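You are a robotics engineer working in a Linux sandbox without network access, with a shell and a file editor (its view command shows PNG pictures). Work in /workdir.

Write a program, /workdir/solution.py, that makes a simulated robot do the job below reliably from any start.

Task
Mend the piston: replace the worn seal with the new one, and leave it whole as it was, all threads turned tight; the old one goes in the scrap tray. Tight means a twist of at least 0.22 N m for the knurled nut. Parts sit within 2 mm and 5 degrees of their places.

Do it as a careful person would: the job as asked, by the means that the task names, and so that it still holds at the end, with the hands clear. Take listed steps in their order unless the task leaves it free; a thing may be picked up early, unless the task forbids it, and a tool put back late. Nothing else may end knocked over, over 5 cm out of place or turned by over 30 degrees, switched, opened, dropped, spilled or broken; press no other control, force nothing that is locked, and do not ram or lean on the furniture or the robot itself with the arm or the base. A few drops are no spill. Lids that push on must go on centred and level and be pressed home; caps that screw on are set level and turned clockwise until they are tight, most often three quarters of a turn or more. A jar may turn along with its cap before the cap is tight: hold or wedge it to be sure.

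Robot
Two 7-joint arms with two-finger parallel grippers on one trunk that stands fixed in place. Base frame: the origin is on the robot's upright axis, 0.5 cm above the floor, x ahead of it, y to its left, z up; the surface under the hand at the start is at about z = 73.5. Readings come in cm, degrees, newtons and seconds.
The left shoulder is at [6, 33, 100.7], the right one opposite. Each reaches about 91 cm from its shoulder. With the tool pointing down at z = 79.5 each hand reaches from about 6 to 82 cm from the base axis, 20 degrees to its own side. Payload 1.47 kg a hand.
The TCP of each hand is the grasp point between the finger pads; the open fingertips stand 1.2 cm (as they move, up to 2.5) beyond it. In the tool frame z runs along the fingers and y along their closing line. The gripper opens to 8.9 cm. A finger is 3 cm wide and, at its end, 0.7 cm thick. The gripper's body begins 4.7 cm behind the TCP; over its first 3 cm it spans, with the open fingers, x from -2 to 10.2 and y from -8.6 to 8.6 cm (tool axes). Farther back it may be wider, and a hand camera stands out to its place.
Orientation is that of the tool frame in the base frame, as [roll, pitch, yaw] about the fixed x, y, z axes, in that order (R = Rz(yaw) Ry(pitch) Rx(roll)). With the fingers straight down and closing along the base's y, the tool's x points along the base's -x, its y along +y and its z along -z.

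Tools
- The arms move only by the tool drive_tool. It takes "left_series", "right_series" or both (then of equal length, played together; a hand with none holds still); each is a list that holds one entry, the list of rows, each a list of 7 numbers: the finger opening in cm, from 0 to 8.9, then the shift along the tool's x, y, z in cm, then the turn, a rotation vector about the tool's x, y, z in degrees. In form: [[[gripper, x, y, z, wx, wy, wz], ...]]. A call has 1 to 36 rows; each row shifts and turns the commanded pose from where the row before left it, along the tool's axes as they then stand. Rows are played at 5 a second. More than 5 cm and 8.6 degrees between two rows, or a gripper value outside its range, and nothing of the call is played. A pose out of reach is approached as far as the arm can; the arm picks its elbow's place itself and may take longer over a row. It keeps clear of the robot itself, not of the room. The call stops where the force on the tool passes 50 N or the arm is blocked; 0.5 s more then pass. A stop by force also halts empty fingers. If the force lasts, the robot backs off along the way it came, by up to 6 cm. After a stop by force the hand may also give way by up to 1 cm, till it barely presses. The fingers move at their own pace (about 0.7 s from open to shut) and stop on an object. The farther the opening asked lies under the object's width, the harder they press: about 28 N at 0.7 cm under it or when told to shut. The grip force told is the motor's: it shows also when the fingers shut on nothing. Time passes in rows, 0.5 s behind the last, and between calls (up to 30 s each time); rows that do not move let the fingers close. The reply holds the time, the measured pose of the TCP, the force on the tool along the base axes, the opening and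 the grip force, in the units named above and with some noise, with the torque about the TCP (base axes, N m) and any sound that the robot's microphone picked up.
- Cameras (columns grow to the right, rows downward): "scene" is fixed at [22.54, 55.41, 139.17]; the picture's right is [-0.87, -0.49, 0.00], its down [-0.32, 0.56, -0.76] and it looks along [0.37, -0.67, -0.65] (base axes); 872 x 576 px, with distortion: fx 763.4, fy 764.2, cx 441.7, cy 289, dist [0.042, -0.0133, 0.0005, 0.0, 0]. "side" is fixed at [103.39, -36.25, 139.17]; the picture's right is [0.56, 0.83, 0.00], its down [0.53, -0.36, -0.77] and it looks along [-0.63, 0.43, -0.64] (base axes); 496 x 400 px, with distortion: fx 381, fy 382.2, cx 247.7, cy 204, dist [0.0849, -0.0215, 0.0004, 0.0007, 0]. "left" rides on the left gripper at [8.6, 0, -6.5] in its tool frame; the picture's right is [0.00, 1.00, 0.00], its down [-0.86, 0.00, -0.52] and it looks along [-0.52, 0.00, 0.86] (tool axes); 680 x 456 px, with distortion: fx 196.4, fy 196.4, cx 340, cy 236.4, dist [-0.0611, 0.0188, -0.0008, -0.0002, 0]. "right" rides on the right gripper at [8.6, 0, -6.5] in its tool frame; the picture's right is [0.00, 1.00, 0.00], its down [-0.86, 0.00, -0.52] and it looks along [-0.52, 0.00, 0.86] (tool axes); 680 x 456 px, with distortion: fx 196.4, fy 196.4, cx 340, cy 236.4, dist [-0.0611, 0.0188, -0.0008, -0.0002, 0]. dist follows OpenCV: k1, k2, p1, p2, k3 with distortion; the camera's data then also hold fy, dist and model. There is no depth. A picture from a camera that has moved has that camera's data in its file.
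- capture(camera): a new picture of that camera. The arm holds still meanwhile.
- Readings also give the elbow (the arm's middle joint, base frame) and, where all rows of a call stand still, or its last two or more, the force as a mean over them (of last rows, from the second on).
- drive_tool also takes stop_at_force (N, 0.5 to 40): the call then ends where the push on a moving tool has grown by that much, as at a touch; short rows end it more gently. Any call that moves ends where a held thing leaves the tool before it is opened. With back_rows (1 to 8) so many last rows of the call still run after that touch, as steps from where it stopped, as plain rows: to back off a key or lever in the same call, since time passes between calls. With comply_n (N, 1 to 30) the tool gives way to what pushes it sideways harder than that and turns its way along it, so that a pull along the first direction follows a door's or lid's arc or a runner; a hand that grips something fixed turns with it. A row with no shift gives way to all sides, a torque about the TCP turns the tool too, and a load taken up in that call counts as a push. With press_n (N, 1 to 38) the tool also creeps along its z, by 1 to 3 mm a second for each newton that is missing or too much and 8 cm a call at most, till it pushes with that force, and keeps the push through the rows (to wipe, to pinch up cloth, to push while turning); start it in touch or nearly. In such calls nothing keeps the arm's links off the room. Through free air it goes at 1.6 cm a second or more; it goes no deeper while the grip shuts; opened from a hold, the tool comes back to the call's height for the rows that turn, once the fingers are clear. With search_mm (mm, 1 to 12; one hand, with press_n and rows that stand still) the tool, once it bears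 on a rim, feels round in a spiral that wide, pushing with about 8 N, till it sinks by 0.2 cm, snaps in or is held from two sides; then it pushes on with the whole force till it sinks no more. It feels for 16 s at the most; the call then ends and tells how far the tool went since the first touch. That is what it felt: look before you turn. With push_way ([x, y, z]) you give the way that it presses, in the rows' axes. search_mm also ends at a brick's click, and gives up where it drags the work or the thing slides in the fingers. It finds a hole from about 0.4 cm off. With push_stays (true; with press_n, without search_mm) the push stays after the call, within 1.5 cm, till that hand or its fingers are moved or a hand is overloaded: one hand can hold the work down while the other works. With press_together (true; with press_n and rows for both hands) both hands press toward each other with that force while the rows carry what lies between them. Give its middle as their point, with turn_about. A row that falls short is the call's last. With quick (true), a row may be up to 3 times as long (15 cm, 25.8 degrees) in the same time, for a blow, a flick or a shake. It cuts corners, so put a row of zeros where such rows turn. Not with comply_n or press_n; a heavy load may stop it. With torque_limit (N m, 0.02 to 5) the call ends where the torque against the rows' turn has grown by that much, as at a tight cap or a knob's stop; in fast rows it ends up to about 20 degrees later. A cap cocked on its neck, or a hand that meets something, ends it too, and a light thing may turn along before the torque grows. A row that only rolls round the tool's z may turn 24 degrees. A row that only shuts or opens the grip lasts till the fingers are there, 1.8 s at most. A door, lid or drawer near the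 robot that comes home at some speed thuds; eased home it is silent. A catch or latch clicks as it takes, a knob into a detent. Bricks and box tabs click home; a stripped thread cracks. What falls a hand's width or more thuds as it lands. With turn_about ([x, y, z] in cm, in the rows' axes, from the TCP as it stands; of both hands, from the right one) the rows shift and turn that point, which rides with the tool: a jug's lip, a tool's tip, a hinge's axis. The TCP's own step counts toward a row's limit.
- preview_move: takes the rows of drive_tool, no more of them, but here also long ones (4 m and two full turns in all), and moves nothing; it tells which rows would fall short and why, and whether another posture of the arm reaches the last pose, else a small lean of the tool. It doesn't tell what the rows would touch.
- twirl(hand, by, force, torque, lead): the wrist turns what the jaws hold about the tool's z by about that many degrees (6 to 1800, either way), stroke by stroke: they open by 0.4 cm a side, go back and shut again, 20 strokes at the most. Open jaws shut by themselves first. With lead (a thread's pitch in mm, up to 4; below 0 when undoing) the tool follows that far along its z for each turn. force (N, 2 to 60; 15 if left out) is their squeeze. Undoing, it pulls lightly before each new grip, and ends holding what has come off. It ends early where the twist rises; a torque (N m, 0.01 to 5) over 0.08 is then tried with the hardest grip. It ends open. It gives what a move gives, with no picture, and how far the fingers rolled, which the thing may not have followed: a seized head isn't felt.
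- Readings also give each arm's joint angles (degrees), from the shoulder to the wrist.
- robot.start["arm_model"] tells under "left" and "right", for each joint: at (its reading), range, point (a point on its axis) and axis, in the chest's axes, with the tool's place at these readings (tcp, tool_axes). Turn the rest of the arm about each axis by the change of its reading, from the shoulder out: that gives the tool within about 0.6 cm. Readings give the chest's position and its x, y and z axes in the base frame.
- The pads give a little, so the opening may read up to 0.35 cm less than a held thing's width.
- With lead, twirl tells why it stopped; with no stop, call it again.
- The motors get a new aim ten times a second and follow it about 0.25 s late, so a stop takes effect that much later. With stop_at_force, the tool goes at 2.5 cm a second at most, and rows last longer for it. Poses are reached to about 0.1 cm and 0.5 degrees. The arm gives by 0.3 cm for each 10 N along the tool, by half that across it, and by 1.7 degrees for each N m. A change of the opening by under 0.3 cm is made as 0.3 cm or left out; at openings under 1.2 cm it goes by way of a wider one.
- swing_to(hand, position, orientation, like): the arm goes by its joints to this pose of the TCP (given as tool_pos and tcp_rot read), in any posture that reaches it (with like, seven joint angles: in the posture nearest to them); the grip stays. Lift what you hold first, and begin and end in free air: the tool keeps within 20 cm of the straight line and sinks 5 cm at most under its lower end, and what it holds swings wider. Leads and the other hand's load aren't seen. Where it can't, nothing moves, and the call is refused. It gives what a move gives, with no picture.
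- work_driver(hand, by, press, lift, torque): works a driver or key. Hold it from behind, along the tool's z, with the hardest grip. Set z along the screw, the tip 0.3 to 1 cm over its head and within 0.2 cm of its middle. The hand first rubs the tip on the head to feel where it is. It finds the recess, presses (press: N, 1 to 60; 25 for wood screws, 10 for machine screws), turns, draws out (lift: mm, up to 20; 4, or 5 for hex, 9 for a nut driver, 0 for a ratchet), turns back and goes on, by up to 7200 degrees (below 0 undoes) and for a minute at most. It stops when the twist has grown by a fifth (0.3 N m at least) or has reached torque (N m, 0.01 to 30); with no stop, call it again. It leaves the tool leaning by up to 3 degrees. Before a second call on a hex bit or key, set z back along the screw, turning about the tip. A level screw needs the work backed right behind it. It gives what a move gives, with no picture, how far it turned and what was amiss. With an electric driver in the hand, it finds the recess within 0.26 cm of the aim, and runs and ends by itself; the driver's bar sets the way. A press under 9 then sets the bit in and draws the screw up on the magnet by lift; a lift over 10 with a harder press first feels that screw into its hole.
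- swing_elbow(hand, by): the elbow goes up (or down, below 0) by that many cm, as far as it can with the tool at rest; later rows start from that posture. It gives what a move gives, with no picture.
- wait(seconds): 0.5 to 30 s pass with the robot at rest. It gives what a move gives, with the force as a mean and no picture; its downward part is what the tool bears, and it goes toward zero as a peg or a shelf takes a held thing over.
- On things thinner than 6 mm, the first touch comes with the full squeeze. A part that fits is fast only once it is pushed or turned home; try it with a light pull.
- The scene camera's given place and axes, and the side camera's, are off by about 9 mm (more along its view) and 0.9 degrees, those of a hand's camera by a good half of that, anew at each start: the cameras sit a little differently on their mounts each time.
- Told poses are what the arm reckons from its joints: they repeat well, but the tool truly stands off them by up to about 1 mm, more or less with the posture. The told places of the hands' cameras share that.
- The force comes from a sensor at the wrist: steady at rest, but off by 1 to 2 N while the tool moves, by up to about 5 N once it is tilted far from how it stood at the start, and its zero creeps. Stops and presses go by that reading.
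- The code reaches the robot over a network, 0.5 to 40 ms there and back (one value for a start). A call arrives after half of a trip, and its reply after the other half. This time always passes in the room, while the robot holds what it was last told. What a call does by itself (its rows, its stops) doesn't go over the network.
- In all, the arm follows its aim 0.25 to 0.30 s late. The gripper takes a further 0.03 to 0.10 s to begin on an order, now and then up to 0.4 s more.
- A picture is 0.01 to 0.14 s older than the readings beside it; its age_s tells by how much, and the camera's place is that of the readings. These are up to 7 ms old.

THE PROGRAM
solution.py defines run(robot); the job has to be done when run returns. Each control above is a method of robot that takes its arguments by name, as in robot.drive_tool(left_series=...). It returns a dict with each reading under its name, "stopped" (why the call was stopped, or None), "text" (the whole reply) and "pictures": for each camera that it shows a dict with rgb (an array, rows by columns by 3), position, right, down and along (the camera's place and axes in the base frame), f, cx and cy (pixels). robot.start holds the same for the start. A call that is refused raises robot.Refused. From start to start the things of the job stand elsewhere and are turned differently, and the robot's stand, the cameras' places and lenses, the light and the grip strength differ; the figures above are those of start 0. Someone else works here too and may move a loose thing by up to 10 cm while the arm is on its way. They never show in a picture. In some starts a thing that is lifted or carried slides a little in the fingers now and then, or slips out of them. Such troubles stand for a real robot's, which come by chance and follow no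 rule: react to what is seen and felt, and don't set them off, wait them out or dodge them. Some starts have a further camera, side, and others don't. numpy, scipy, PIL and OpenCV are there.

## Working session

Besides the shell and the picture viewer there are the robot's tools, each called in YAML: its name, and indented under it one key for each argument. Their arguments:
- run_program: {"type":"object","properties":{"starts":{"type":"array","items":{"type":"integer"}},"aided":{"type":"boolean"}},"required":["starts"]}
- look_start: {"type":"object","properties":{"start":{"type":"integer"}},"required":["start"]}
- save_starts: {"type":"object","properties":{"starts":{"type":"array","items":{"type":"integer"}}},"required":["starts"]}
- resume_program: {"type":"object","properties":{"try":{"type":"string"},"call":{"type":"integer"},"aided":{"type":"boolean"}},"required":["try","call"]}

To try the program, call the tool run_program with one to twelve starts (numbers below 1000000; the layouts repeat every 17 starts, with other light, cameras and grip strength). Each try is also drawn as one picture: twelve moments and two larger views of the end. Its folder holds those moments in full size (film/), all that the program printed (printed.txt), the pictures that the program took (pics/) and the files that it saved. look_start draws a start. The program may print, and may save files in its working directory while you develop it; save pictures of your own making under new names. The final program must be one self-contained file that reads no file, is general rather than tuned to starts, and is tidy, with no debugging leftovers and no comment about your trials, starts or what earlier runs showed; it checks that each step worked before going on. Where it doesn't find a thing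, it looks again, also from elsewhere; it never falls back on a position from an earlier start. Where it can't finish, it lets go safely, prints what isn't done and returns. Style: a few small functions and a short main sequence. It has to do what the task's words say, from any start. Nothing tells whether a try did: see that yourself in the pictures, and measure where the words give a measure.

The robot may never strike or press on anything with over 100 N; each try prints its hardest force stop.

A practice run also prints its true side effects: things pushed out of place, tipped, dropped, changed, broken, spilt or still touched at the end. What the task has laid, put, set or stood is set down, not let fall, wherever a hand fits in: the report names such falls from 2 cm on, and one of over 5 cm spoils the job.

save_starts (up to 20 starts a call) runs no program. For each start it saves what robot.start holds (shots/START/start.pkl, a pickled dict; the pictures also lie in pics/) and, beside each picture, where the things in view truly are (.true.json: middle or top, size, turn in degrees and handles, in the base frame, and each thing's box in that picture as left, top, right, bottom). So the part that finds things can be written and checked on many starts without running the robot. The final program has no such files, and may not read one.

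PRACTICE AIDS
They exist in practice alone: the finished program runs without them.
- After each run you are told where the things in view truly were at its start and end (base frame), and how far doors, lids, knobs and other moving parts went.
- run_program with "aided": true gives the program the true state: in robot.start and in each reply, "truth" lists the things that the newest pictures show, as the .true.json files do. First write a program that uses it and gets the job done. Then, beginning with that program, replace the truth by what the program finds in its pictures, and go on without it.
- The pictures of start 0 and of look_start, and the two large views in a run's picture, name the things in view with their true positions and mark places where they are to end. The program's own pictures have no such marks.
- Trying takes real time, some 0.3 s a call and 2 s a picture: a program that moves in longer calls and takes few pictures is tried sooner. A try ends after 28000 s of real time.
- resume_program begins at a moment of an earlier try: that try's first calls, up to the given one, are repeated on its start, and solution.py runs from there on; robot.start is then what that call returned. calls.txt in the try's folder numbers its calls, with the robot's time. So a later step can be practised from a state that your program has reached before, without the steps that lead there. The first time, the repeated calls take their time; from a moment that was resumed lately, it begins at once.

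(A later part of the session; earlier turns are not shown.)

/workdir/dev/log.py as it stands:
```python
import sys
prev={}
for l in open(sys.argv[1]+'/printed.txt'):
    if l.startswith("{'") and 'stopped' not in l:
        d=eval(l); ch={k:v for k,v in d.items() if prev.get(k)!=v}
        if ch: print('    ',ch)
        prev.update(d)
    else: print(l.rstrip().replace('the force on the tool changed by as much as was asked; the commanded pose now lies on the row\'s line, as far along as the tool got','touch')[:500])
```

run_program:
  starts: [1,2,3,5]
  aided: true

```text
start 1: the program ran to its end; ended at 437 s after 171 calls; force stops 0; side effects: none; picture: runs/007_start1/film.png
truly, at the start (base frame, cm): filler piston middle [43.0, 1.4, 79.8], turned -113.0 degrees; seal middle [42.4, -24.6, 74.9], turned -107.0 degrees; guide ring middle [43.0, 1.4, 83.5], turned -113.0 degrees; end plate middle [43.0, 1.4, 84.6], turned -113.0 degrees; knurled nut middle [43.0, 1.4, 86.0], turned -113.0 degrees; worn seal middle [43.0, 1.4, 82.3], turned -113.0 degrees; scrap tray top [45.9, 21.1, 74.3], turned -83.0 degrees; service tray middle [42.4, -24.6, 74.5], turned -107.0 degrees; piston leaflet middle [75.7, -7.2, 87.1], turned -105.0 degrees; scrap tray middle [45.9, 21.1, 75.4], turned -83.0 degrees
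truly, at the end (base frame, cm): filler piston middle [43.0, 1.4, 79.8], turned -113.0 degrees; seal middle [43.0, 1.4, 82.3], turned -86.0 degrees; guide ring middle [43.0, 1.4, 83.5], turned -115.0 degrees; end plate middle [43.0, 1.4, 84.6], turned -116.0 degrees; knurled nut middle [43.0, 1.4, 85.9], turned -144.0 degrees; worn seal middle [46.1, 21.1, 74.9], turned -113.0 degrees; scrap tray top [45.9, 21.1, 74.3], turned -83.0 degrees; scrap tray middle [45.9, 21.1, 75.4], turned -83.0 degrees; service tray middle [42.4, -24.6, 74.5], turned -107.0 degrees; piston leaflet middle [75.7, -7.2, 87.1], turned -105.0 degrees
[46.1, 21.1, 74.9], -113.0, 0), 'scrap tray': ([45.9, 21.1, 75.4], -83.0, 0), 'service tray': ([42.4, -24.6, 74.5], -107.0, 0)}
twirl t 423.4 [43.06, 1.39, 87.76] [-178.9, 0.3, 28.8] F [0.4, 0.1, 0.0] T [-0.03, 0.05, 0.0] w 4.92 gf 0.1 | the twist at the wrist rose to the torque asked for ['fingers rolled: 258.0', 'strokes: 4']
{'filler piston': ([43.0, 1.4, 79.8], -113.0, 0), 'seal': ([43.0, 1.4, 82.3], -85.0, 0), 'guide ring': ([43.0, 1.4, 83.5], -112.0, 0), 'end plate': ([43.0, 1.4, 84.6], -113.0, 0), 'knurled nut': ([43.0, 1.4, 86.0], -137.0, 0), 'worn seal': ([46.1, 21.1, 74.9], -113.0, 0), 'scrap tray': ([45.9, 21.1, 75.4], -83.0, 0), 'service tray': ([42.4, -24.6, 74.5], -107.0, 0)}
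 t 424.5 [43.1, 1.36, 87.77] [-178.8, -0.3, 58.7] F [0.7, 0.0, 0.2] T [-0.03, 0.09, 0.0] w 4.92 gf 0.1 | None []
grip t 426.1 [43.03, 1.38, 87.75] [-178.8, -0.3, 58.7] F [-0.6, 0.6, 0.3] T [-0.06, 0.01, -0.01] w 3.28 gf 27.9 | None []
turn t 427.0 [43.03, 1.38, 87.75] [-178.8, -0.3, 58.3] F [0.2, 0.2, 0.0] T [-0.09, -0.01, 0.31] w 3.28 gf 28.2 | None []
turn t 427.9 [43.03, 1.38, 87.75] [-178.8, -0.3, 57.1] F [0.3, 0.1, 0.1] T [0.02, 0.02, 0.3] w 3.28 gf 27.9 | None []
turn t 428.8 [43.03, 1.38, 87.75] [-178.8, -0.3, 56.5] F [0.5, -0.1, 0.3] T [0.0, 0.09, 0.37] w 3.28 gf 27.6 | None []
turn t 429.8 [43.03, 1.37, 87.75] [-178.8, -0.4, 55.3] F [0.3, -0.1, 0.0] T [-0.04, 0.05, 0.37] w 3.28 gf 27.9 | None []
turn t 430.7 [43.02, 1.37, 87.75] [-178.7, -0.4, 54.2] F [0.2, -0.3, 0.1] T [-0.01, -0.03, 0.33] w 3.28 gf 27.7 | None []
turn t 431.6 [43.02, 1.37, 87.75] [-178.7, -0.5, 53.5] F [0.1, -0.7, -0.1] T [0.06, 0.05, 0.36] w 3.28 gf 28.1 | None []
turn t 432.5 [43.02, 1.37, 87.75] [-178.8, -0.5, 52.4] F [-0.1, -0.1, 0.2] T [-0.09, 0.02, 0.39] w 3.28 gf 27.7 | None []
turn t 433.5 [43.02, 1.36, 87.75] [-178.8, -0.5, 51.3] F [-0.2, 0.1, 0.2] T [-0.05, -0.06, 0.37] w 3.28 gf 27.3 | None []
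grip t 434.8 [43.07, 1.36, 87.75] [-178.7, -0.4, 50.7] F [0.0, 0.1, 0.2] T [-0.02, 0.0, 0.0] w 4.8 gf 0.1 | None []
go t 436.5 [42.96, 1.41, 90.93] [-178.7, -0.4, 50.7] F [0.3, 0.3, 0.0] T [-0.04, 0.05, 0.0] w 4.8 gf 0.1 | None []
{'filler piston': ([43.0, 1.4, 79.8], -113.0, 0), 'seal': ([43.0, 1.4, 82.3], -86.0, 0), 'guide ring': ([43.0, 1.4, 83.5], -115.0, 0), 'end plate': ([43.0, 1.4, 84.6], -116.0, 0), 'knurled nut': ([43.0, 1.4, 85.9], -144.0, 0), 'worn seal': ([46.1, 21.1, 74.9], -113.0, 0), 'scrap tray': ([45.9, 21.1, 75.4], -83.0, 0), 'service tray': ([42.4, -24.6, 74.5], -107.0, 0)}

start 2: the program ran to its end; ended at 371 s after 173 calls; force stops 0; side effects: none; picture: runs/007_start2/film.png
truly, at the start (base frame, cm): filler piston middle [60.6, 11.7, 79.6], turned -61.0 degrees; seal middle [47.1, -15.3, 74.7], turned -85.0 degrees; guide ring middle [60.6, 11.7, 83.3], turned -61.0 degrees; end plate middle [60.6, 11.7, 84.4], turned -61.0 degrees; knurled nut middle [60.6, 11.7, 85.8], turned -61.0 degrees; worn seal middle [60.6, 11.7, 82.1], turned -61.0 degrees; scrap tray top [50.4, 31.2, 74.1], turned -70.0 degrees; scrap tray middle [50.4, 31.2, 75.2], turned -70.0 degrees; service tray middle [47.1, -15.3, 74.3], turned -85.0 degrees
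truly, at the end (base frame, cm): filler piston middle [60.6, 11.7, 79.6], turned -61.0 degrees; seal middle [47.1, -15.3, 74.7], turned -85.0 degrees; guide ring middle [60.6, 11.8, 83.3], turned -61.0 degrees; end plate middle [60.6, 11.7, 84.4], turned -62.0 degrees; knurled nut middle [54.4, 7.0, 75.5], turned -78.0 degrees; worn seal middle [60.6, 11.7, 82.1], turned -61.0 degrees; scrap tray top [50.4, 31.2, 74.1], turned -70.0 degrees; piston leaflet middle [83.8, 8.0, 86.9], turned -76.0 degrees; scrap tray middle [50.4, 31.2, 75.2], turned -70.0 degrees; service tray middle [47.1, -15.3, 74.3], turned -85.0 degrees
n seal': ([60.6, 11.7, 82.1], -61.0, 0), 'scrap tray': ([50.4, 31.2, 75.2], -70.0, 0), 'service tray': ([47.1, -15.3, 74.3], -85.0, 0)}
twirl t 357.4 [60.16, 11.38, 88.38] [-179.6, 1.2, 62.0] F [-0.8, 0.2, -0.1] T [-0.03, -0.14, 0.01] w 0.0 gf 20.0 | the grip shut on nothing ['fingers rolled: 490.0', 'strokes: 3']
{'filler piston': ([60.6, 11.7, 79.6], -61.0, 0), 'seal': ([47.1, -15.3, 74.7], -85.0, 0), 'guide ring': ([60.6, 11.8, 83.3], -61.0, 0), 'end plate': ([60.6, 11.7, 84.4], -62.0, 0), 'knurled nut': ([54.4, 7.0, 75.5], -78.0, 135), 'worn seal': ([60.6, 11.7, 82.1], -61.0, 0), 'scrap tray': ([50.4, 31.2, 75.2], -70.0, 0), 'service tray': ([47.1, -15.3, 74.3], -85.0, 0)}
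 t 358.8 [60.17, 11.4, 88.39] [-179.3, 0.8, 91.9] F [-0.3, -0.6, -0.4] T [0.09, -0.06, 0.01] w 5.04 gf 0.0 | None []
grip t 360.4 [60.15, 11.41, 88.41] [-179.3, 0.8, 91.9] F [-0.5, -0.5, -0.4] T [0.07, -0.09, 0.01] w 0.0 gf 23.3 | None []
turn t 361.3 [60.15, 11.41, 88.41] [-179.3, 0.8, 91.2] F [-0.5, -0.5, -0.5] T [0.07, -0.08, 0.01] w 0.0 gf 22.4 | None []
turn t 362.3 [60.15, 11.42, 88.41] [-179.3, 0.8, 90.0] F [-0.6, -0.1, -0.2] T [0.0, -0.12, 0.02] w 0.0 gf 23.0 | None []
turn t 363.2 [60.15, 11.41, 88.4] [-179.3, 0.8, 89.0] F [-0.8, -0.2, 0.0] T [0.02, -0.14, 0.01] w 0.0 gf 22.3 | None []
turn t 364.2 [60.14, 11.4, 88.4] [-179.3, 0.8, 88.0] F [-0.9, 0.0, 0.0] T [0.0, -0.15, 0.01] w 0.0 gf 22.3 | None []
turn t 365.2 [60.15, 11.41, 88.41] [-179.3, 0.8, 86.8] F [-0.5, 0.1, -0.1] T [-0.01, -0.1, 0.0] w 0.0 gf 23.0 | None []
turn t 366.1 [60.15, 11.41, 88.41] [-179.3, 0.8, 86.3] F [-0.4, -0.2, -0.1] T [0.02, -0.09, 0.0] w 0.0 gf 22.9 | None []
turn t 367.1 [60.14, 11.43, 88.3] [-179.3, 0.8, 85.3] F [-0.8, -0.3, -0.2] T [0.03, -0.14, 0.01] w 0.0 gf 22.7 | None []
turn t 368.1 [60.18, 11.35, 88.38] [-179.3, 0.8, 84.0] F [-0.6, -0.4, -0.2] T [0.04, -0.11, 0.01] w 0.0 gf 22.4 | None []
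grip t 369.6 [60.18, 11.35, 88.38] [-179.3, 0.8, 84.0] F [-0.6, -0.4, -0.2] T [0.04, -0.11, 0.0] w 4.75 gf 0.0 | None []
go t 371.2 [60.56, 11.73, 90.68] [-179.3, 0.8, 84.0] F [-0.4, 0.3, -0.1] T [-0.05, -0.05, 0.01] w 4.75 gf 0.0 | None []
{'filler piston': ([60.6, 11.7, 79.6], -61.0, 0), 'seal': ([47.1, -15.3, 74.7], -85.0, 0), 'guide ring': ([60.6, 11.8, 83.3], -61.0, 0), 'end plate': ([60.6, 11.7, 84.4], -62.0, 0), 'knurled nut': ([54.4, 7.0, 75.5], -78.0, 135), 'worn seal': ([60.6, 11.7, 82.1], -61.0, 0), 'scrap tray': ([50.4, 31.2, 75.2], -70.0, 0), 'service tray': ([47.1, -15.3, 74.3], -85.0, 0)}

start 3: the program ran to its end; ended at 479 s after 193 calls; force stops 0; side effects: none; picture: runs/007_start3/film.png
truly, at the start (base frame, cm): filler piston middle [59.8, 2.2, 80.6], turned -84.0 degrees; seal middle [54.6, -23.5, 75.6], turned -73.0 degrees; guide ring middle [59.8, 2.2, 84.2], turned -84.0 degrees; end plate middle [59.8, 2.2, 85.3], turned -84.0 degrees; knurled nut middle [59.8, 2.2, 86.7], turned -84.0 degrees; worn seal middle [59.8, 2.2, 83.0], turned -84.0 degrees; scrap tray top [61.0, 21.0, 75.0], turned -88.0 degrees; scrap tray middle [61.0, 21.0, 76.1], turned -88.0 degrees; service tray middle [54.6, -23.5, 75.2], turned -73.0 degrees
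truly, at the end (base frame, cm): filler piston middle [59.8, 2.2, 80.6], turned -84.0 degrees; seal middle [59.8, 2.2, 83.0], turned -51.0 degrees; guide ring middle [59.7, 2.2, 84.2], turned -86.0 degrees; end plate middle [59.7, 2.2, 85.3], turned -87.0 degrees; knurled nut middle [59.8, 2.2, 86.7], turned -106.0 degrees; worn seal middle [61.0, 20.9, 75.6], turned -59.0 degrees; scrap tray top [61.0, 21.0, 75.0], turned -88.0 degrees; scrap tray middle [61.0, 21.0, 76.1], turned -88.0 degrees; service tray middle [54.5, -23.6, 75.2], turned -73.0 degrees; piston leaflet middle [89.2, -8.8, 87.9], turned -108.0 degrees
85.3], -84.0, 0), 'knurled nut': ([59.8, 2.2, 87.3], -77.0, 0), 'worn seal': ([61.0, 20.9, 75.6], -59.0, 0), 'scrap tray': ([61.0, 21.0, 76.1], -88.0, 0), 'service tray': ([54.5, -23.6, 75.2], -73.0, 0)}
twirl t 433.9 [59.76, 2.24, 88.32] [-180.0, 0.6, -132.3] F [0.2, 0.3, 0.3] T [-0.06, 0.03, 0.01] w 4.93 gf 0.0 | None ['fingers rolled: 1210.0', 'strokes: 7']
{'filler piston': ([59.8, 2.2, 80.6], -84.0, 0), 'seal': ([59.8, 2.2, 83.0], -50.0, 0), 'guide ring': ([59.8, 2.2, 84.2], -84.0, 0), 'end plate': ([59.8, 2.2, 85.3], -84.0, 0), 'knurled nut': ([59.8, 2.2, 86.8], 153.0, 0), 'worn seal': ([61.0, 20.9, 75.6], -59.0, 0), 'scrap tray': ([61.0, 21.0, 76.1], -88.0, 0), 'service tray': ([54.5, -23.6, 75.2], -73.0, 0)}
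twirl t 469.3 [59.74, 2.2, 88.34] [-179.6, -0.8, 31.0] F [-0.3, 0.4, -0.3] T [-0.08, -0.04, 0.02] w 4.93 gf 0.0 | the twist at the wrist rose to the torque asked for ['fingers rolled: 231.0', 'strokes: 4']
{'filler piston': ([59.8, 2.2, 80.6], -84.0, 0), 'seal': ([59.8, 2.2, 83.0], -50.0, 0), 'guide ring': ([59.7, 2.2, 84.2], -85.0, 0), 'end plate': ([59.7, 2.2, 85.3], -85.0, 0), 'knurled nut': ([59.8, 2.2, 86.7], -104.0, 0), 'worn seal': ([61.0, 20.9, 75.6], -59.0, 0), 'scrap tray': ([61.0, 21.0, 76.1], -88.0, 0), 'service tray': ([54.5, -23.6, 75.2], -73.0, 0)}
 t 470.6 [59.76, 2.23, 88.35] [-179.9, -1.0, 61.3] F [0.1, -0.2, -0.2] T [0.02, 0.03, 0.01] w 4.93 gf 0.0 | None []
grip t 472.5 [59.75, 2.23, 88.34] [-179.8, -1.0, 61.2] F [-0.1, 0.0, -0.2] T [-0.01, -0.01, 0.03] w 3.28 gf 27.8 | None []
turn t 473.5 [59.75, 2.23, 88.34] [-179.8, -1.0, 60.8] F [0.1, -0.4, 0.0] T [-0.01, 0.0, 0.32] w 3.28 gf 27.8 | None []
turn t 474.5 [59.75, 2.22, 88.34] [-179.8, -1.1, 59.7] F [0.1, -0.3, 0.1] T [0.04, 0.03, 0.31] w 3.28 gf 28.3 | None []
turn t 475.6 [59.75, 2.23, 88.34] [-179.9, -0.9, 58.7] F [0.2, -0.6, -0.1] T [-0.01, 0.03, 0.46] w 3.28 gf 27.2 | None []
grip t 476.9 [59.75, 2.23, 88.34] [-179.9, -0.9, 58.2] F [0.1, 0.1, -0.1] T [-0.02, 0.01, 0.02] w 4.79 gf 0.1 | None []
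go t 478.7 [59.75, 2.17, 91.61] [-179.9, -1.0, 58.2] F [0.0, 0.1, -0.3] T [-0.03, -0.01, 0.02] w 4.79 gf 0.0 | None []
{'filler piston': ([59.8, 2.2, 80.6], -84.0, 0), 'seal': ([59.8, 2.2, 83.0], -51.0, 0), 'guide ring': ([59.7, 2.2, 84.2], -86.0, 0), 'end plate': ([59.7, 2.2, 85.3], -87.0, 0), 'knurled nut': ([59.8, 2.2, 86.7], -106.0, 0), 'worn seal': ([61.0, 20.9, 75.6], -59.0, 0), 'scrap tray': ([61.0, 21.0, 76.1], -88.0, 0), 'service tray': ([54.5, -23.6, 75.2], -73.0, 0)}

start 5: the program ran to its end; ended at 455 s after 177 calls; force stops 0; side effects: none; picture: runs/007_start5/film.png
truly, at the start (base frame, cm): filler piston middle [57.4, -19.7, 79.2], turned -71.0 degrees; seal middle [43.5, -41.4, 74.3], turned -107.0 degrees; guide ring middle [57.4, -19.7, 82.8], turned -71.0 degrees; end plate middle [57.4, -19.7, 83.9], turned -71.0 degrees; knurled nut middle [57.4, -19.7, 85.3], turned -71.0 degrees; worn seal middle [57.4, -19.7, 81.7], turned -71.0 degrees; scrap tray top [57.0, 2.3, 73.7], turned -107.0 degrees; scrap tray middle [57.0, 2.3, 74.8], turned -107.0 degrees; service tray middle [43.5, -41.4, 73.9], turned -107.0 degrees
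truly, at the end (base frame, cm): filler piston middle [57.4, -19.7, 79.2], turned -71.0 degrees; seal middle [57.4, -19.7, 81.6], turned -81.0 degrees; guide ring middle [57.4, -19.7, 82.8], turned -70.0 degrees; end plate middle [57.4, -19.7, 83.9], turned -69.0 degrees; knurled nut middle [57.4, -19.7, 85.3], turned -101.0 degrees; worn seal middle [57.1, 2.3, 74.3], turned -51.0 degrees; scrap tray top [57.1, 2.3, 73.7], turned -107.0 degrees; piston leaflet middle [80.8, -25.0, 86.5], turned -100.0 degrees; scrap tray middle [57.1, 2.3, 74.8], turned -107.0 degrees; service tray middle [43.5, -41.4, 73.9], turned -107.0 degrees
.0, 0), 'scrap tray': ([57.1, 2.3, 74.8], -107.0, 0), 'service tray': ([43.5, -41.4, 73.9], -107.0, 0)}
twirl t 442.0 [57.39, -19.67, 87.21] [179.5, -1.2, 10.4] F [0.2, 0.3, -0.1] T [-0.05, 0.03, 0.01] w 4.92 gf 0.0 | the twist at the wrist rose to the torque asked for ['fingers rolled: 232.0', 'strokes: 4']
{'filler piston': ([57.4, -19.7, 79.2], -71.0, 0), 'seal': ([57.4, -19.7, 81.6], -80.0, 0), 'guide ring': ([57.4, -19.7, 82.8], -67.0, 0), 'end plate': ([57.4, -19.7, 83.9], -66.0, 0), 'knurled nut': ([57.4, -19.7, 85.3], -95.0, 0), 'worn seal': ([57.1, 2.3, 74.3], -51.0, 0), 'scrap tray': ([57.1, 2.3, 74.8], -107.0, 0), 'service tray': ([43.5, -41.4, 73.9], -107.0, 0)}
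 t 443.2 [57.38, -19.65, 87.19] [178.8, -0.9, 40.5] F [0.4, 0.3, -0.1] T [-0.05, 0.07, 0.0] w 4.92 gf 0.0 | None []
grip t 444.5 [57.38, -19.66, 87.2] [178.9, -0.9, 40.5] F [0.0, 0.3, -0.1] T [-0.02, 0.06, 0.0] w 3.27 gf 27.8 | None []
turn t 445.5 [57.39, -19.66, 87.21] [178.9, -0.9, 40.1] F [0.6, -0.4, 0.0] T [0.0, 0.09, 0.33] w 3.27 gf 27.5 | None []
turn t 446.4 [57.39, -19.65, 87.21] [178.9, -0.9, 39.3] F [0.5, -0.2, 0.1] T [0.02, 0.07, 0.35] w 3.27 gf 27.9 | None []
turn t 447.4 [57.4, -19.65, 87.21] [178.9, -0.8, 38.2] F [0.3, 0.0, -0.5] T [-0.07, 0.02, 0.37] w 3.27 gf 27.7 | None []
turn t 448.3 [57.4, -19.64, 87.21] [178.9, -0.8, 37.1] F [0.5, -0.3, -0.3] T [-0.03, 0.03, 0.4] w 3.27 gf 27.7 | None []
turn t 449.3 [57.41, -19.64, 87.21] [178.9, -0.7, 36.0] F [0.2, -0.3, -0.4] T [0.02, 0.08, 0.39] w 3.27 gf 28.2 | None []
turn t 450.2 [57.41, -19.64, 87.21] [178.9, -0.7, 35.4] F [0.0, -0.4, -0.5] T [-0.02, 0.01, 0.43] w 3.27 gf 27.8 | None []
turn t 451.2 [57.41, -19.64, 87.21] [178.9, -0.7, 34.3] F [0.5, -0.4, -0.3] T [0.0, 0.1, 0.38] w 3.27 gf 27.8 | None []
turn t 452.1 [57.41, -19.64, 87.21] [179.0, -0.9, 33.2] F [1.1, 0.4, -0.4] T [-0.06, 0.03, 0.39] w 3.27 gf 27.9 | None []
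grip t 453.4 [57.42, -19.64, 87.21] [179.0, -0.9, 32.6] F [0.2, 0.3, -0.3] T [-0.04, 0.03, 0.01] w 4.8 gf 0.0 | None []
go t 455.2 [57.32, -19.67, 90.27] [179.0, -0.9, 32.6] F [0.3, 0.2, -0.3] T [-0.03, 0.05, 0.0] w 4.8 gf 0.0 | None []
{'filler piston': ([57.4, -19.7, 79.2], -71.0, 0), 'seal': ([57.4, -19.7, 81.6], -81.0, 0), 'guide ring': ([57.4, -19.7, 82.8], -70.0, 0), 'end plate': ([57.4, -19.7, 83.9], -69.0, 0), 'knurled nut': ([57.4, -19.7, 85.3], -101.0, 0), 'worn seal': ([57.1, 2.3, 74.3], -51.0, 0), 'scrap tray': ([57.1, 2.3, 74.8], -107.0, 0), 'service tray': ([43.5, -41.4, 73.9], -107.0, 0)}
```

```bash
cd /workdir; ls runs
```

```text
002_start0
003_start0
004_start0
005_start0
006_start0
007_start1
007_start2
007_start3
007_start5
```

```bash
cd /workdir; python3 dev/log.py runs/007_start2 | sed 's/| None \[\]//; s/T \[[^]]*\]//' | cut -c1-260 | sed -n '1,7p;14,32p'; for s in 1 3 5; do echo == $s; python3 dev/log.py runs/007_start$s | grep -E '^(pull|push)' | sed -E 's/.*F (\[[^]]*\]).*/\1/' | tr '\n' ' '; echo;  python3 dev/log.py runs/007_start$s | grep -E 'MOVED|^wiggle|^twirl|left the|^##' | sed 's/T \[[^]]*\]//' | cut -c1-220; done
```

```text
go t 0.8 [38.41, -7.37, 111.37] [-179.9, -0.1, -180.0] F [-0.1, 0.1, 0.0]  w 8.88 gf 0.1 
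swing t 2.9 [36.05, -32.89, 105.69] [179.9, 0.0, 140.2] F [0.1, -0.1, 0.0]  w 8.88 gf 0.1 
[22.5, -37.0, -16.2, 133.3, -9.6, 82.7, -129.5]
go t 3.7 [40.86, 21.69, 103.51] [-179.8, 0.0, -179.9] F [-0.4, 0.1, -0.2]  w 8.88 gf 0.0 
swing t 5.8 [35.98, 33.04, 105.71] [-179.9, 0.1, -140.1] F [-0.3, -0.5, -0.4]  w 8.88 gf 0.0 
[21.1, -37.0, -15.3, 133.5, -9.3, 82.5, -130.1]
left [array([51.75,  1.5 ]), array([48.5 , 17.75]), array([46.25,  9.  ]), array([42.75,  0.5 ])]
## knurled nut
go t 19.4 [60.61, 11.72, 90.6] [-179.9, -0.2, -166.4] F [0.0, -0.3, -0.1]  w 4.84 gf 0.1 
go t 21.4 [60.65, 11.78, 87.47] [-179.9, -0.2, -166.4] F [-0.5, 0.1, 0.0]  w 4.84 gf 0.0 
grip t 23.4 [60.58, 11.73, 87.48] [-179.9, -0.1, -166.4] F [-0.5, 0.3, 0.0]  w 3.29 gf 17.0 
twirl t 95.3 [60.65, 11.77, 87.86] [-179.9, 0.2, 144.0] F [-0.2, 0.0, -0.1]  w 4.99 gf 0.1 | None ['fingers rolled: -1030.0', 'strokes: 6']
twirl t 142.6 [60.63, 11.74, 88.62] [179.8, 0.1, 164.1] F [-0.4, -0.1, -0.3]  w 3.29 gf 28.4 | it has come off its thread and is still held ['fingers rolled: -560.0', 'strokes: 4']
go t 144.1 [60.62, 11.77, 89.69] [179.8, 0.2, 164.1] F [-0.6, 0.1, -0.7]  w 3.29 gf 16.9 
     {'filler piston': ([60.7, 11.7, 79.6], -61.0, 0), 'guide ring': ([60.7, 11.7, 83.3], -61.0, 0), 'knurled nut': ([60.6, 11.7, 88.0], 88.0, 0), 'worn seal': ([60.7, 11.7, 82.1], -61.0, 0)}
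go t 145.9 [51.81, 1.41, 89.66] [179.9, 0.1, -179.4] F [-0.5, 0.2, -0.5]  w 3.29 gf 16.9 
go t 147.5 [51.75, 1.51, 79.64] [179.9, 0.1, -179.3] F [-0.3, -0.1, -0.6]  w 3.29 gf 16.7 
     {'knurled nut': ([51.7, 1.4, 78.0], 105.0, 0)}
go t 151.0 [51.82, 1.47, 76.25] [179.9, 0.1, -179.3] F [-0.7, 0.2, 0.1]  w 3.29 gf 17.3 | stopped in row 15 (left hand): touch []
grip t 152.3 [51.82, 1.47, 76.25] [179.9, 0.1, -179.3] F [-0.8, 0.2, -0.2]  w 4.84 gf 0.0 
go t 153.7 [51.74, 1.52, 80.71] [179.9, 0.1, -179.3] F [-0.4, 0.0, -0.7]  w 4.84 gf 0.1 
     {'knurled nut': ([51.8, 1.4, 74.6], 105.0, 0)}
## end plate
go t 155.3 [51.76, 1.59, 89.7] [179.9, 0.1, -179.3] F [-0.6, 0.2, 0.1]  w 6.24 gf 0.0 
go t 157.2 [60.5, 11.65, 89.57] [-179.9, -0.2, -167.3] F [-0.3, -0.1, -0.3]  w 6.24 gf 0.0 
go t 158.3 [60.63, 11.81, 88.82] [-179.9, -0.2, -166.8] F [-0.4, 0.1, -0.2]  w 6.24 gf 0.0 
== 1
[1.7, 3.0, -4.0] [0.2, -0.1, -7.0] [-1.3, 0.3, -7.9] [0.2, -1.3, -7.3] [-0.2, 0.3, -7.5] [0.4, 0.8, -7.7] [0.1, 0.4, -5.9] [0.2, 0.3, -0.3] [-2.3, -1.9, 8.0] [-2.1, -0.7, 10.5] [-0.7, 0.2, 10.7] [-0.5, 0.3, 10.8] [-0.4, -1.8, 11.6] [-0.4, -0.4, 11.1] [-0.2, -0.7, 10.7] [0.0, 0.2, 10.7] [-1.7, -1.8, 13.3] [-0.8, 0.5, 16.6] [-3.1, -3.8, 23.5] 
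## knurled nut
twirl t 84.2 [42.97, 1.44, 88.1] [-179.0, 0.2, -159.9] F [-0.2, 0.0, -0.3]  w 5.08 gf 0.1 | None ['fingers rolled: -740.0', 'strokes: 5']
twirl t 144.5 [42.99, 1.45, 89.02] [179.9, -0.2, -119.8] F [0.0, 0.5, -0.3]  w 3.32 gf 27.4 | it has come off its thread and is still held ['fingers rolled: -760.0', 'strokes: 5']
## end plate
## guide ring
## worn seal
## seal
wiggle t 245.9 [42.84, 1.36, 85.9] [179.8, -0.1, 179.8] F [-1.7, 0.5, 4.4]  w 5.16 gf 27.5 | None []
## guide ring
wiggle t 281.7 [43.0, 1.42, 86.03] [-179.8, -0.3, -179.9] F [-2.0, -0.1, 2.8]  w 5.04 gf 24.3 | None []
## end plate
## knurled nut
wiggle t 321.6 [42.96, 1.41, 88.22] [-179.6, 0.1, -180.0] F [-1.7, -2.0, 6.7]  w 3.32 gf 21.7 | None []
twirl t 387.7 [42.99, 1.33, 87.83] [179.2, 0.2, -110.1] F [0.2, 0.1, 0.0]  w 5.0 gf 0.0 | None ['fingers rolled: 1190.0', 'strokes: 7']
twirl t 423.4 [43.06, 1.39, 87.76] [-178.9, 0.3, 28.8] F [0.4, 0.1, 0.0]  w 4.92 gf 0.1 | the twist at the wrist rose to the torque asked for ['fingers rolled: 258.0', 'strokes: 4']
== 3
[1.1, 2.1, -2.4] [-2.3, -0.8, -7.4] [-0.4, -0.9, -10.3] [-0.2, 0.0, -10.7] [-0.2, 0.2, -10.6] [-0.6, 0.3, -10.5] [-0.7, -0.1, -6.1] [0.1, 0.1, 0.1] [-1.4, -0.3, 5.8] [-0.9, -0.6, 7.1] [0.3, 1.2, 7.0] [-0.8, 0.0, 7.3] [0.3, 0.1, 7.2] [-1.1, -0.5, 7.7] [0.4, 0.9, 7.2] [-0.7, -0.3, 7.1] [-0.5, -0.8, 9.4] [-1.3, -0.4, 11.9] [-3.5, -1.8, 16.0] [-3.3, -2.1, 18.5] [-1.9, -0.9, 20.0] [1.5, 0.9, 16.9] [-1.1, -0.5, 19.1] [-0.4, -0.2, 18.1] [-0.7, -0.1, 17.8] [0.4, 0.3, 17.6] [-1.0, -0.9, 20.5] 
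## knurled nut
twirl t 85.5 [59.69, 2.23, 88.9] [-178.9, 0.2, -172.0] F [0.0, 0.2, 0.1]  w 5.04 gf 0.1 | None ['fingers rolled: -730.0', 'strokes: 5']
twirl t 147.9 [59.67, 2.14, 89.79] [-179.1, -0.1, -151.2] F [0.3, 0.0, -0.1]  w 3.28 gf 27.5 | it has come off its thread and is still held ['fingers rolled: -740.0', 'strokes: 5']
## end plate
## guide ring
## worn seal
## seal
wiggle t 277.6 [59.76, 2.17, 86.49] [180.0, 0.0, 178.2] F [-0.5, 0.4, 2.9]  w 5.08 gf 18.1 | None []
## guide ring
wiggle t 322.0 [59.92, 1.95, 87.09] [-179.8, -0.2, 178.1] F [0.8, -0.1, 2.7]  w 5.04 gf 17.5 | None []
## end plate
wiggle t 344.9 [59.8, 2.15, 88.36] [-180.0, 0.0, 178.2] F [-1.0, 0.5, 1.7]  w 4.72 gf 19.5 | None []
## knurled nut
wiggle t 367.1 [59.75, 2.22, 88.98] [180.0, -0.1, 178.4] F [-0.5, 0.7, 2.3]  w 3.28 gf 18.0 | None []
twirl t 433.9 [59.76, 2.24, 88.32] [-180.0, 0.6, -132.3] F [0.2, 0.3, 0.3]  w 4.93 gf 0.0 | None ['fingers rolled: 1210.0', 'strokes: 7']
twirl t 469.3 [59.74, 2.2, 88.34] [-179.6, -0.8, 31.0] F [-0.3, 0.4, -0.3]  w 4.93 gf 0.0 | the twist at the wrist rose to the torque asked for ['fingers rolled: 231.0', 'strokes: 4']
== 5
[1.4, 0.6, -5.2] [-0.5, -0.4, -9.0] [-0.3, 0.3, -9.2] [-0.4, 0.3, -9.2] [0.1, 0.2, -8.9] [-1.0, -0.4, -8.9] [-0.6, 0.0, -3.1] [-0.1, 0.2, -0.1] [-1.9, 0.5, 7.4] [-4.3, -0.2, 11.4] [-2.4, 0.0, 12.1] [-0.6, -0.4, 12.8] [-1.0, -0.5, 13.3] [-0.1, -0.3, 12.8] [0.4, -0.2, 12.5] [-0.5, 0.2, 12.7] [-0.1, -0.8, 13.1] [-2.6, -0.3, 16.3] [-1.8, -0.9, 19.0] [-1.9, -1.1, 18.9] [-1.1, -0.3, 19.8] [-0.1, 0.7, 19.7] [-2.1, -0.4, 21.2] 
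## knurled nut
twirl t 89.6 [57.38, -19.65, 87.44] [-179.3, 0.3, 169.1] F [0.1, 0.1, -0.4]  w 5.04 gf 0.0 | None ['fingers rolled: -730.0', 'strokes: 5']
twirl t 151.8 [57.38, -19.62, 88.33] [-179.6, 0.1, 179.3] F [-0.1, 0.3, -0.9]  w 3.27 gf 28.2 | it has come off its thread and is still held ['fingers rolled: -730.0', 'strokes: 5']
## end plate
## guide ring
## worn seal
## seal
wiggle t 254.2 [57.46, -19.67, 85.54] [-179.9, 0.0, 159.6] F [-0.5, 1.0, 4.3]  w 5.19 gf 19.4 | None []
## guide ring
wiggle t 293.7 [57.49, -19.76, 85.5] [-179.9, 0.1, 159.6] F [0.5, 1.5, 2.6]  w 4.95 gf 17.2 | None []
## end plate
wiggle t 317.5 [57.41, -19.71, 86.01] [-180.0, 0.0, 159.3] F [-0.7, 0.6, 1.9]  w 4.65 gf 14.9 | None []
## knurled nut
wiggle t 339.7 [57.37, -19.65, 87.69] [-180.0, -0.3, 160.0] F [-2.0, 2.0, 2.5]  w 3.27 gf 16.7 | None []
twirl t 406.5 [57.39, -19.65, 87.3] [-179.9, 0.5, -150.9] F [0.2, 0.2, -0.3]  w 5.01 gf 0.1 | None ['fingers rolled: 1210.0', 'strokes: 7']
twirl t 442.0 [57.39, -19.67, 87.21] [179.5, -1.2, 10.4] F [0.2, 0.3, -0.1]  w 4.92 gf 0.0 | the twist at the wrist rose to the torque asked for ['fingers rolled: 232.0', 'strokes: 4']
```

```bash
cd /workdir; python3 dev/log.py runs/007_start2 | sed 's/| None \[\]//; s/T \[[^]]*\]//' | cut -c1-260 | sed -n '32,50p';  python3 dev/log.py runs/007_start3 | sed 's/| None \[\]//; s/T \[[^]]*\]//' | cut -c1-200 | awk '/## guide ring/{n++} n==2' | head -42
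```

```text
go t 158.3 [60.63, 11.81, 88.82] [-179.9, -0.2, -166.8] F [-0.4, 0.1, -0.2]  w 6.24 gf 0.0 
grip t 159.7 [60.63, 11.81, 88.83] [-179.9, -0.1, -166.7] F [-0.5, 0.0, -0.1]  w 4.04 gf 0.0 
go t 162.1 [60.5, 11.98, 92.14] [-179.9, -0.1, -166.8] F [-0.5, 0.1, -0.4]  w 4.04 gf 0.0 
go t 163.9 [48.4, 17.97, 92.12] [-179.7, -0.1, -165.3] F [-0.2, 0.0, -0.3]  w 4.04 gf 0.1 
go t 165.5 [48.45, 17.99, 82.11] [-179.8, -0.1, -165.3] F [-0.3, 0.3, -0.2]  w 4.04 gf 0.1 
go t 169.1 [48.45, 17.96, 77.62] [-179.8, -0.2, -165.2] F [-0.6, 0.3, -0.5]  w 4.04 gf 0.1 
grip t 170.4 [48.45, 17.96, 77.62] [-179.8, -0.2, -165.2] F [-0.6, 0.3, -0.5]  w 6.24 gf 0.0 
go t 171.8 [48.4, 17.96, 83.13] [-179.8, -0.2, -165.2] F [-0.3, -0.1, -0.3]  w 6.24 gf 0.0 
## guide ring
go t 173.4 [48.45, 18.02, 92.13] [-179.8, -0.2, -165.2] F [-0.3, 0.5, -0.5]  w 6.53 gf 0.0 
go t 175.2 [60.41, 11.87, 92.1] [-180.0, -0.2, -166.8] F [-0.3, 0.0, -0.5]  w 6.53 gf 0.0 
go t 177.8 [60.41, 11.82, 87.55] [-180.0, -0.2, -166.8] F [-0.7, 0.0, 0.0]  w 6.53 gf 0.1 
grip t 179.1 [60.42, 11.82, 87.55] [-180.0, -0.2, -166.8] F [-0.6, -0.1, 0.1]  w 4.32 gf 0.0 
go t 182.2 [60.2, 11.99, 92.03] [-180.0, -0.2, -166.8] F [-0.4, -0.2, -0.1]  w 4.32 gf 0.1 
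go t 183.9 [45.96, 9.44, 92.04] [-179.8, -0.2, -176.2] F [-0.5, 0.0, -0.2]  w 4.32 gf 0.1 
go t 185.5 [45.93, 9.36, 82.06] [-179.8, -0.3, -176.2] F [-0.4, -0.3, 0.1]  w 4.32 gf 0.0 
go t 189.1 [45.96, 9.34, 77.58] [-179.9, -0.3, -176.2] F [-0.4, -0.1, 0.0]  w 4.32 gf 0.0 
grip t 190.5 [45.97, 9.34, 77.56] [-179.8, -0.2, -176.2] F [-0.4, -0.1, -0.1]  w 6.53 gf 0.0 
go t 191.8 [46.0, 9.38, 83.04] [-179.8, -0.3, -176.2] F [-0.3, 0.1, -0.2]  w 6.53 gf 0.0 
## guide ring
go t 303.2 [49.93, 14.9, 89.92] [-179.3, -1.0, -179.8] F [-0.2, 0.2, 0.0]  w 6.55 gf 0.0 
go t 304.7 [49.72, 14.74, 79.98] [-179.4, -1.0, -179.8] F [-0.1, -0.1, 0.1]  w 6.55 gf 0.0 
go t 307.2 [49.72, 14.83, 76.71] [-179.5, -0.5, -179.7] F [-1.2, -1.2, 2.4]  w 6.48 gf 0.0 | stopped in row 5 (right hand): touch []
grip t 308.8 [49.72, 14.93, 76.97] [-179.9, -0.7, -179.9] F [-0.1, 2.4, 4.2]  w 5.04 gf 17.1 
     {'guide ring': ([50.3, 14.9, 75.2], -81.0, 0)}
go t 310.8 [49.74, 14.69, 90.49] [-179.4, -0.8, -180.0] F [-0.3, 0.1, -0.6]  w 5.04 gf 16.7 
go t 312.8 [59.88, 2.07, 90.45] [-179.6, -0.3, 178.1] F [-0.3, 0.3, -0.3]  w 5.04 gf 16.7 
     {'guide ring': ([60.4, 2.0, 88.7], -83.0, 1)}
go t 316.5 [59.87, 2.11, 87.14] [-179.6, -0.3, 178.1] F [0.0, 0.2, 0.3]  w 5.04 gf 16.8 | stopped in row 16 (right hand): touch []
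     {'guide ring': ([60.4, 2.1, 85.4], -83.0, 0)}
wiggle t 322.0 [59.92, 1.95, 87.09] [-179.8, -0.2, 178.1] F [0.8, -0.1, 2.7]  w 5.04 gf 17.5 
     {'guide ring': ([60.5, 1.9, 85.4], -83.0, 1)}
grip t 323.4 [59.82, 2.07, 87.01] [-179.8, -0.2, 178.1] F [-0.2, 0.1, 0.1]  w 6.44 gf 0.0 
go t 325.4 [59.87, 2.21, 91.58] [-179.8, -0.2, 178.1] F [-0.4, -0.2, -0.1]  w 6.44 gf 0.0 
     {'guide ring': ([60.3, 1.9, 84.9], -85.0, 19)}
## end plate
go t 327.2 [49.3, -6.22, 91.65] [179.9, -0.1, 176.8] F [-0.1, 0.1, 0.1]  w 6.16 gf 0.1 
go t 328.8 [49.28, -6.23, 81.66] [179.9, -0.2, 176.8] F [-0.3, 0.2, 0.0]  w 6.16 gf 0.1 
go t 331.4 [49.25, -6.21, 77.06] [179.9, -0.2, 176.8] F [0.1, 0.1, -0.3]  w 6.16 gf 0.1 
grip t 333.0 [49.25, -6.21, 77.07] [179.9, -0.2, 176.8] F [-0.1, 0.0, 0.0]  w 4.75 gf 20.6 
go t 335.0 [49.34, -6.19, 90.69] [179.9, -0.2, 176.8] F [0.0, 0.1, -1.3]  w 4.75 gf 21.2 
go t 336.8 [59.77, 2.18, 90.62] [-179.9, 0.0, 178.2] F [-0.3, 0.2, -1.2]  w 4.72 gf 20.9 
     {'end plate': ([59.8, 2.2, 88.7], -83.0, 0)}
go t 339.5 [59.8, 2.22, 88.75] [-180.0, -0.1, 178.2] F [-0.7, 0.0, -0.3]  w 4.72 gf 20.3 | stopped in row 10 (right hand): touch []
     {'guide ring': ([60.3, 1.9, 85.0], -85.0, 18), 'end plate': ([59.9, 2.2, 86.8], -83.0, 1)}
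wiggle t 344.9 [59.8, 2.15, 88.36] [-180.0, 0.0, 178.2] F [-1.0, 0.5, 1.7]  w 4.72 gf 19.5 
     {'guide ring': ([60.3, 2.0, 85.3], -83.0, 4), 'end plate': ([59.8, 2.1, 86.4], -82.0, 4)}
grip t 346.3 [59.82, 2.17, 88.25] [-180.0, -0.1, 178.2] F [0.0, 0.1, -0.2]  w 6.19 gf 0.1 
go t 348.1 [59.83, 2.25, 91.61] [-180.0, 0.0, 178.2] F [-0.1, 0.2, -0.3]  w 6.19 gf 0.1 
     {'guide ring': ([59.8, 2.2, 84.2], -84.0, 0), 'end plate': ([59.7, 2.2, 85.3], -84.0, 0)}
## knurled nut
go t 349.9 [47.08, 6.51, 91.62] [179.8, 0.0, 179.8] F [0.2, 0.0, -0.2]  w 4.79 gf 0.0 
go t 351.5 [47.08, 6.51, 81.6] [179.8, -0.1, 179.8] F [-0.3, 0.0, 0.3]  w 4.79 gf 0.1 
go t 354.1 [47.03, 6.52, 77.18] [179.8, -0.1, 179.8] F [-0.2, 0.1, 0.2]  w 4.79 gf 0.1 
grip t 355.5 [47.04, 6.52, 77.19] [179.8, -0.1, 179.8] F [-0.2, 0.1, 0.5]  w 3.28 gf 18.0 
go t 357.5 [47.12, 6.53, 90.67] [179.8, -0.1, 179.8] F [0.1, -0.1, -0.5]  w 3.28 gf 17.9 
go t 359.3 [59.8, 2.22, 90.62] [179.8, -0.1, 178.5] F [-0.4, 0.0, -0.5]  w 3.28 gf 18.0 
     {'knurled nut': ([59.8, 2.2, 89.0], -77.0, 0)}
go t 361.7 [59.75, 2.21, 88.98] [179.8, -0.1, 178.5] F [-0.4, 0.0, 0.2]  w 3.28 gf 17.4 | stopped in row 9 (right hand): touch []
     {'end plate': ([59.8, 2.2, 85.3], -84.0, 0), 'knurled nut': ([59.8, 2.2, 87.3], -77.0, 0)}
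wiggle t 367.1 [59.75, 2.22, 88.98] [180.0, -0.1, 178.4] F [-0.5, 0.7, 2.3]  w 3.28 gf 18.0 
```

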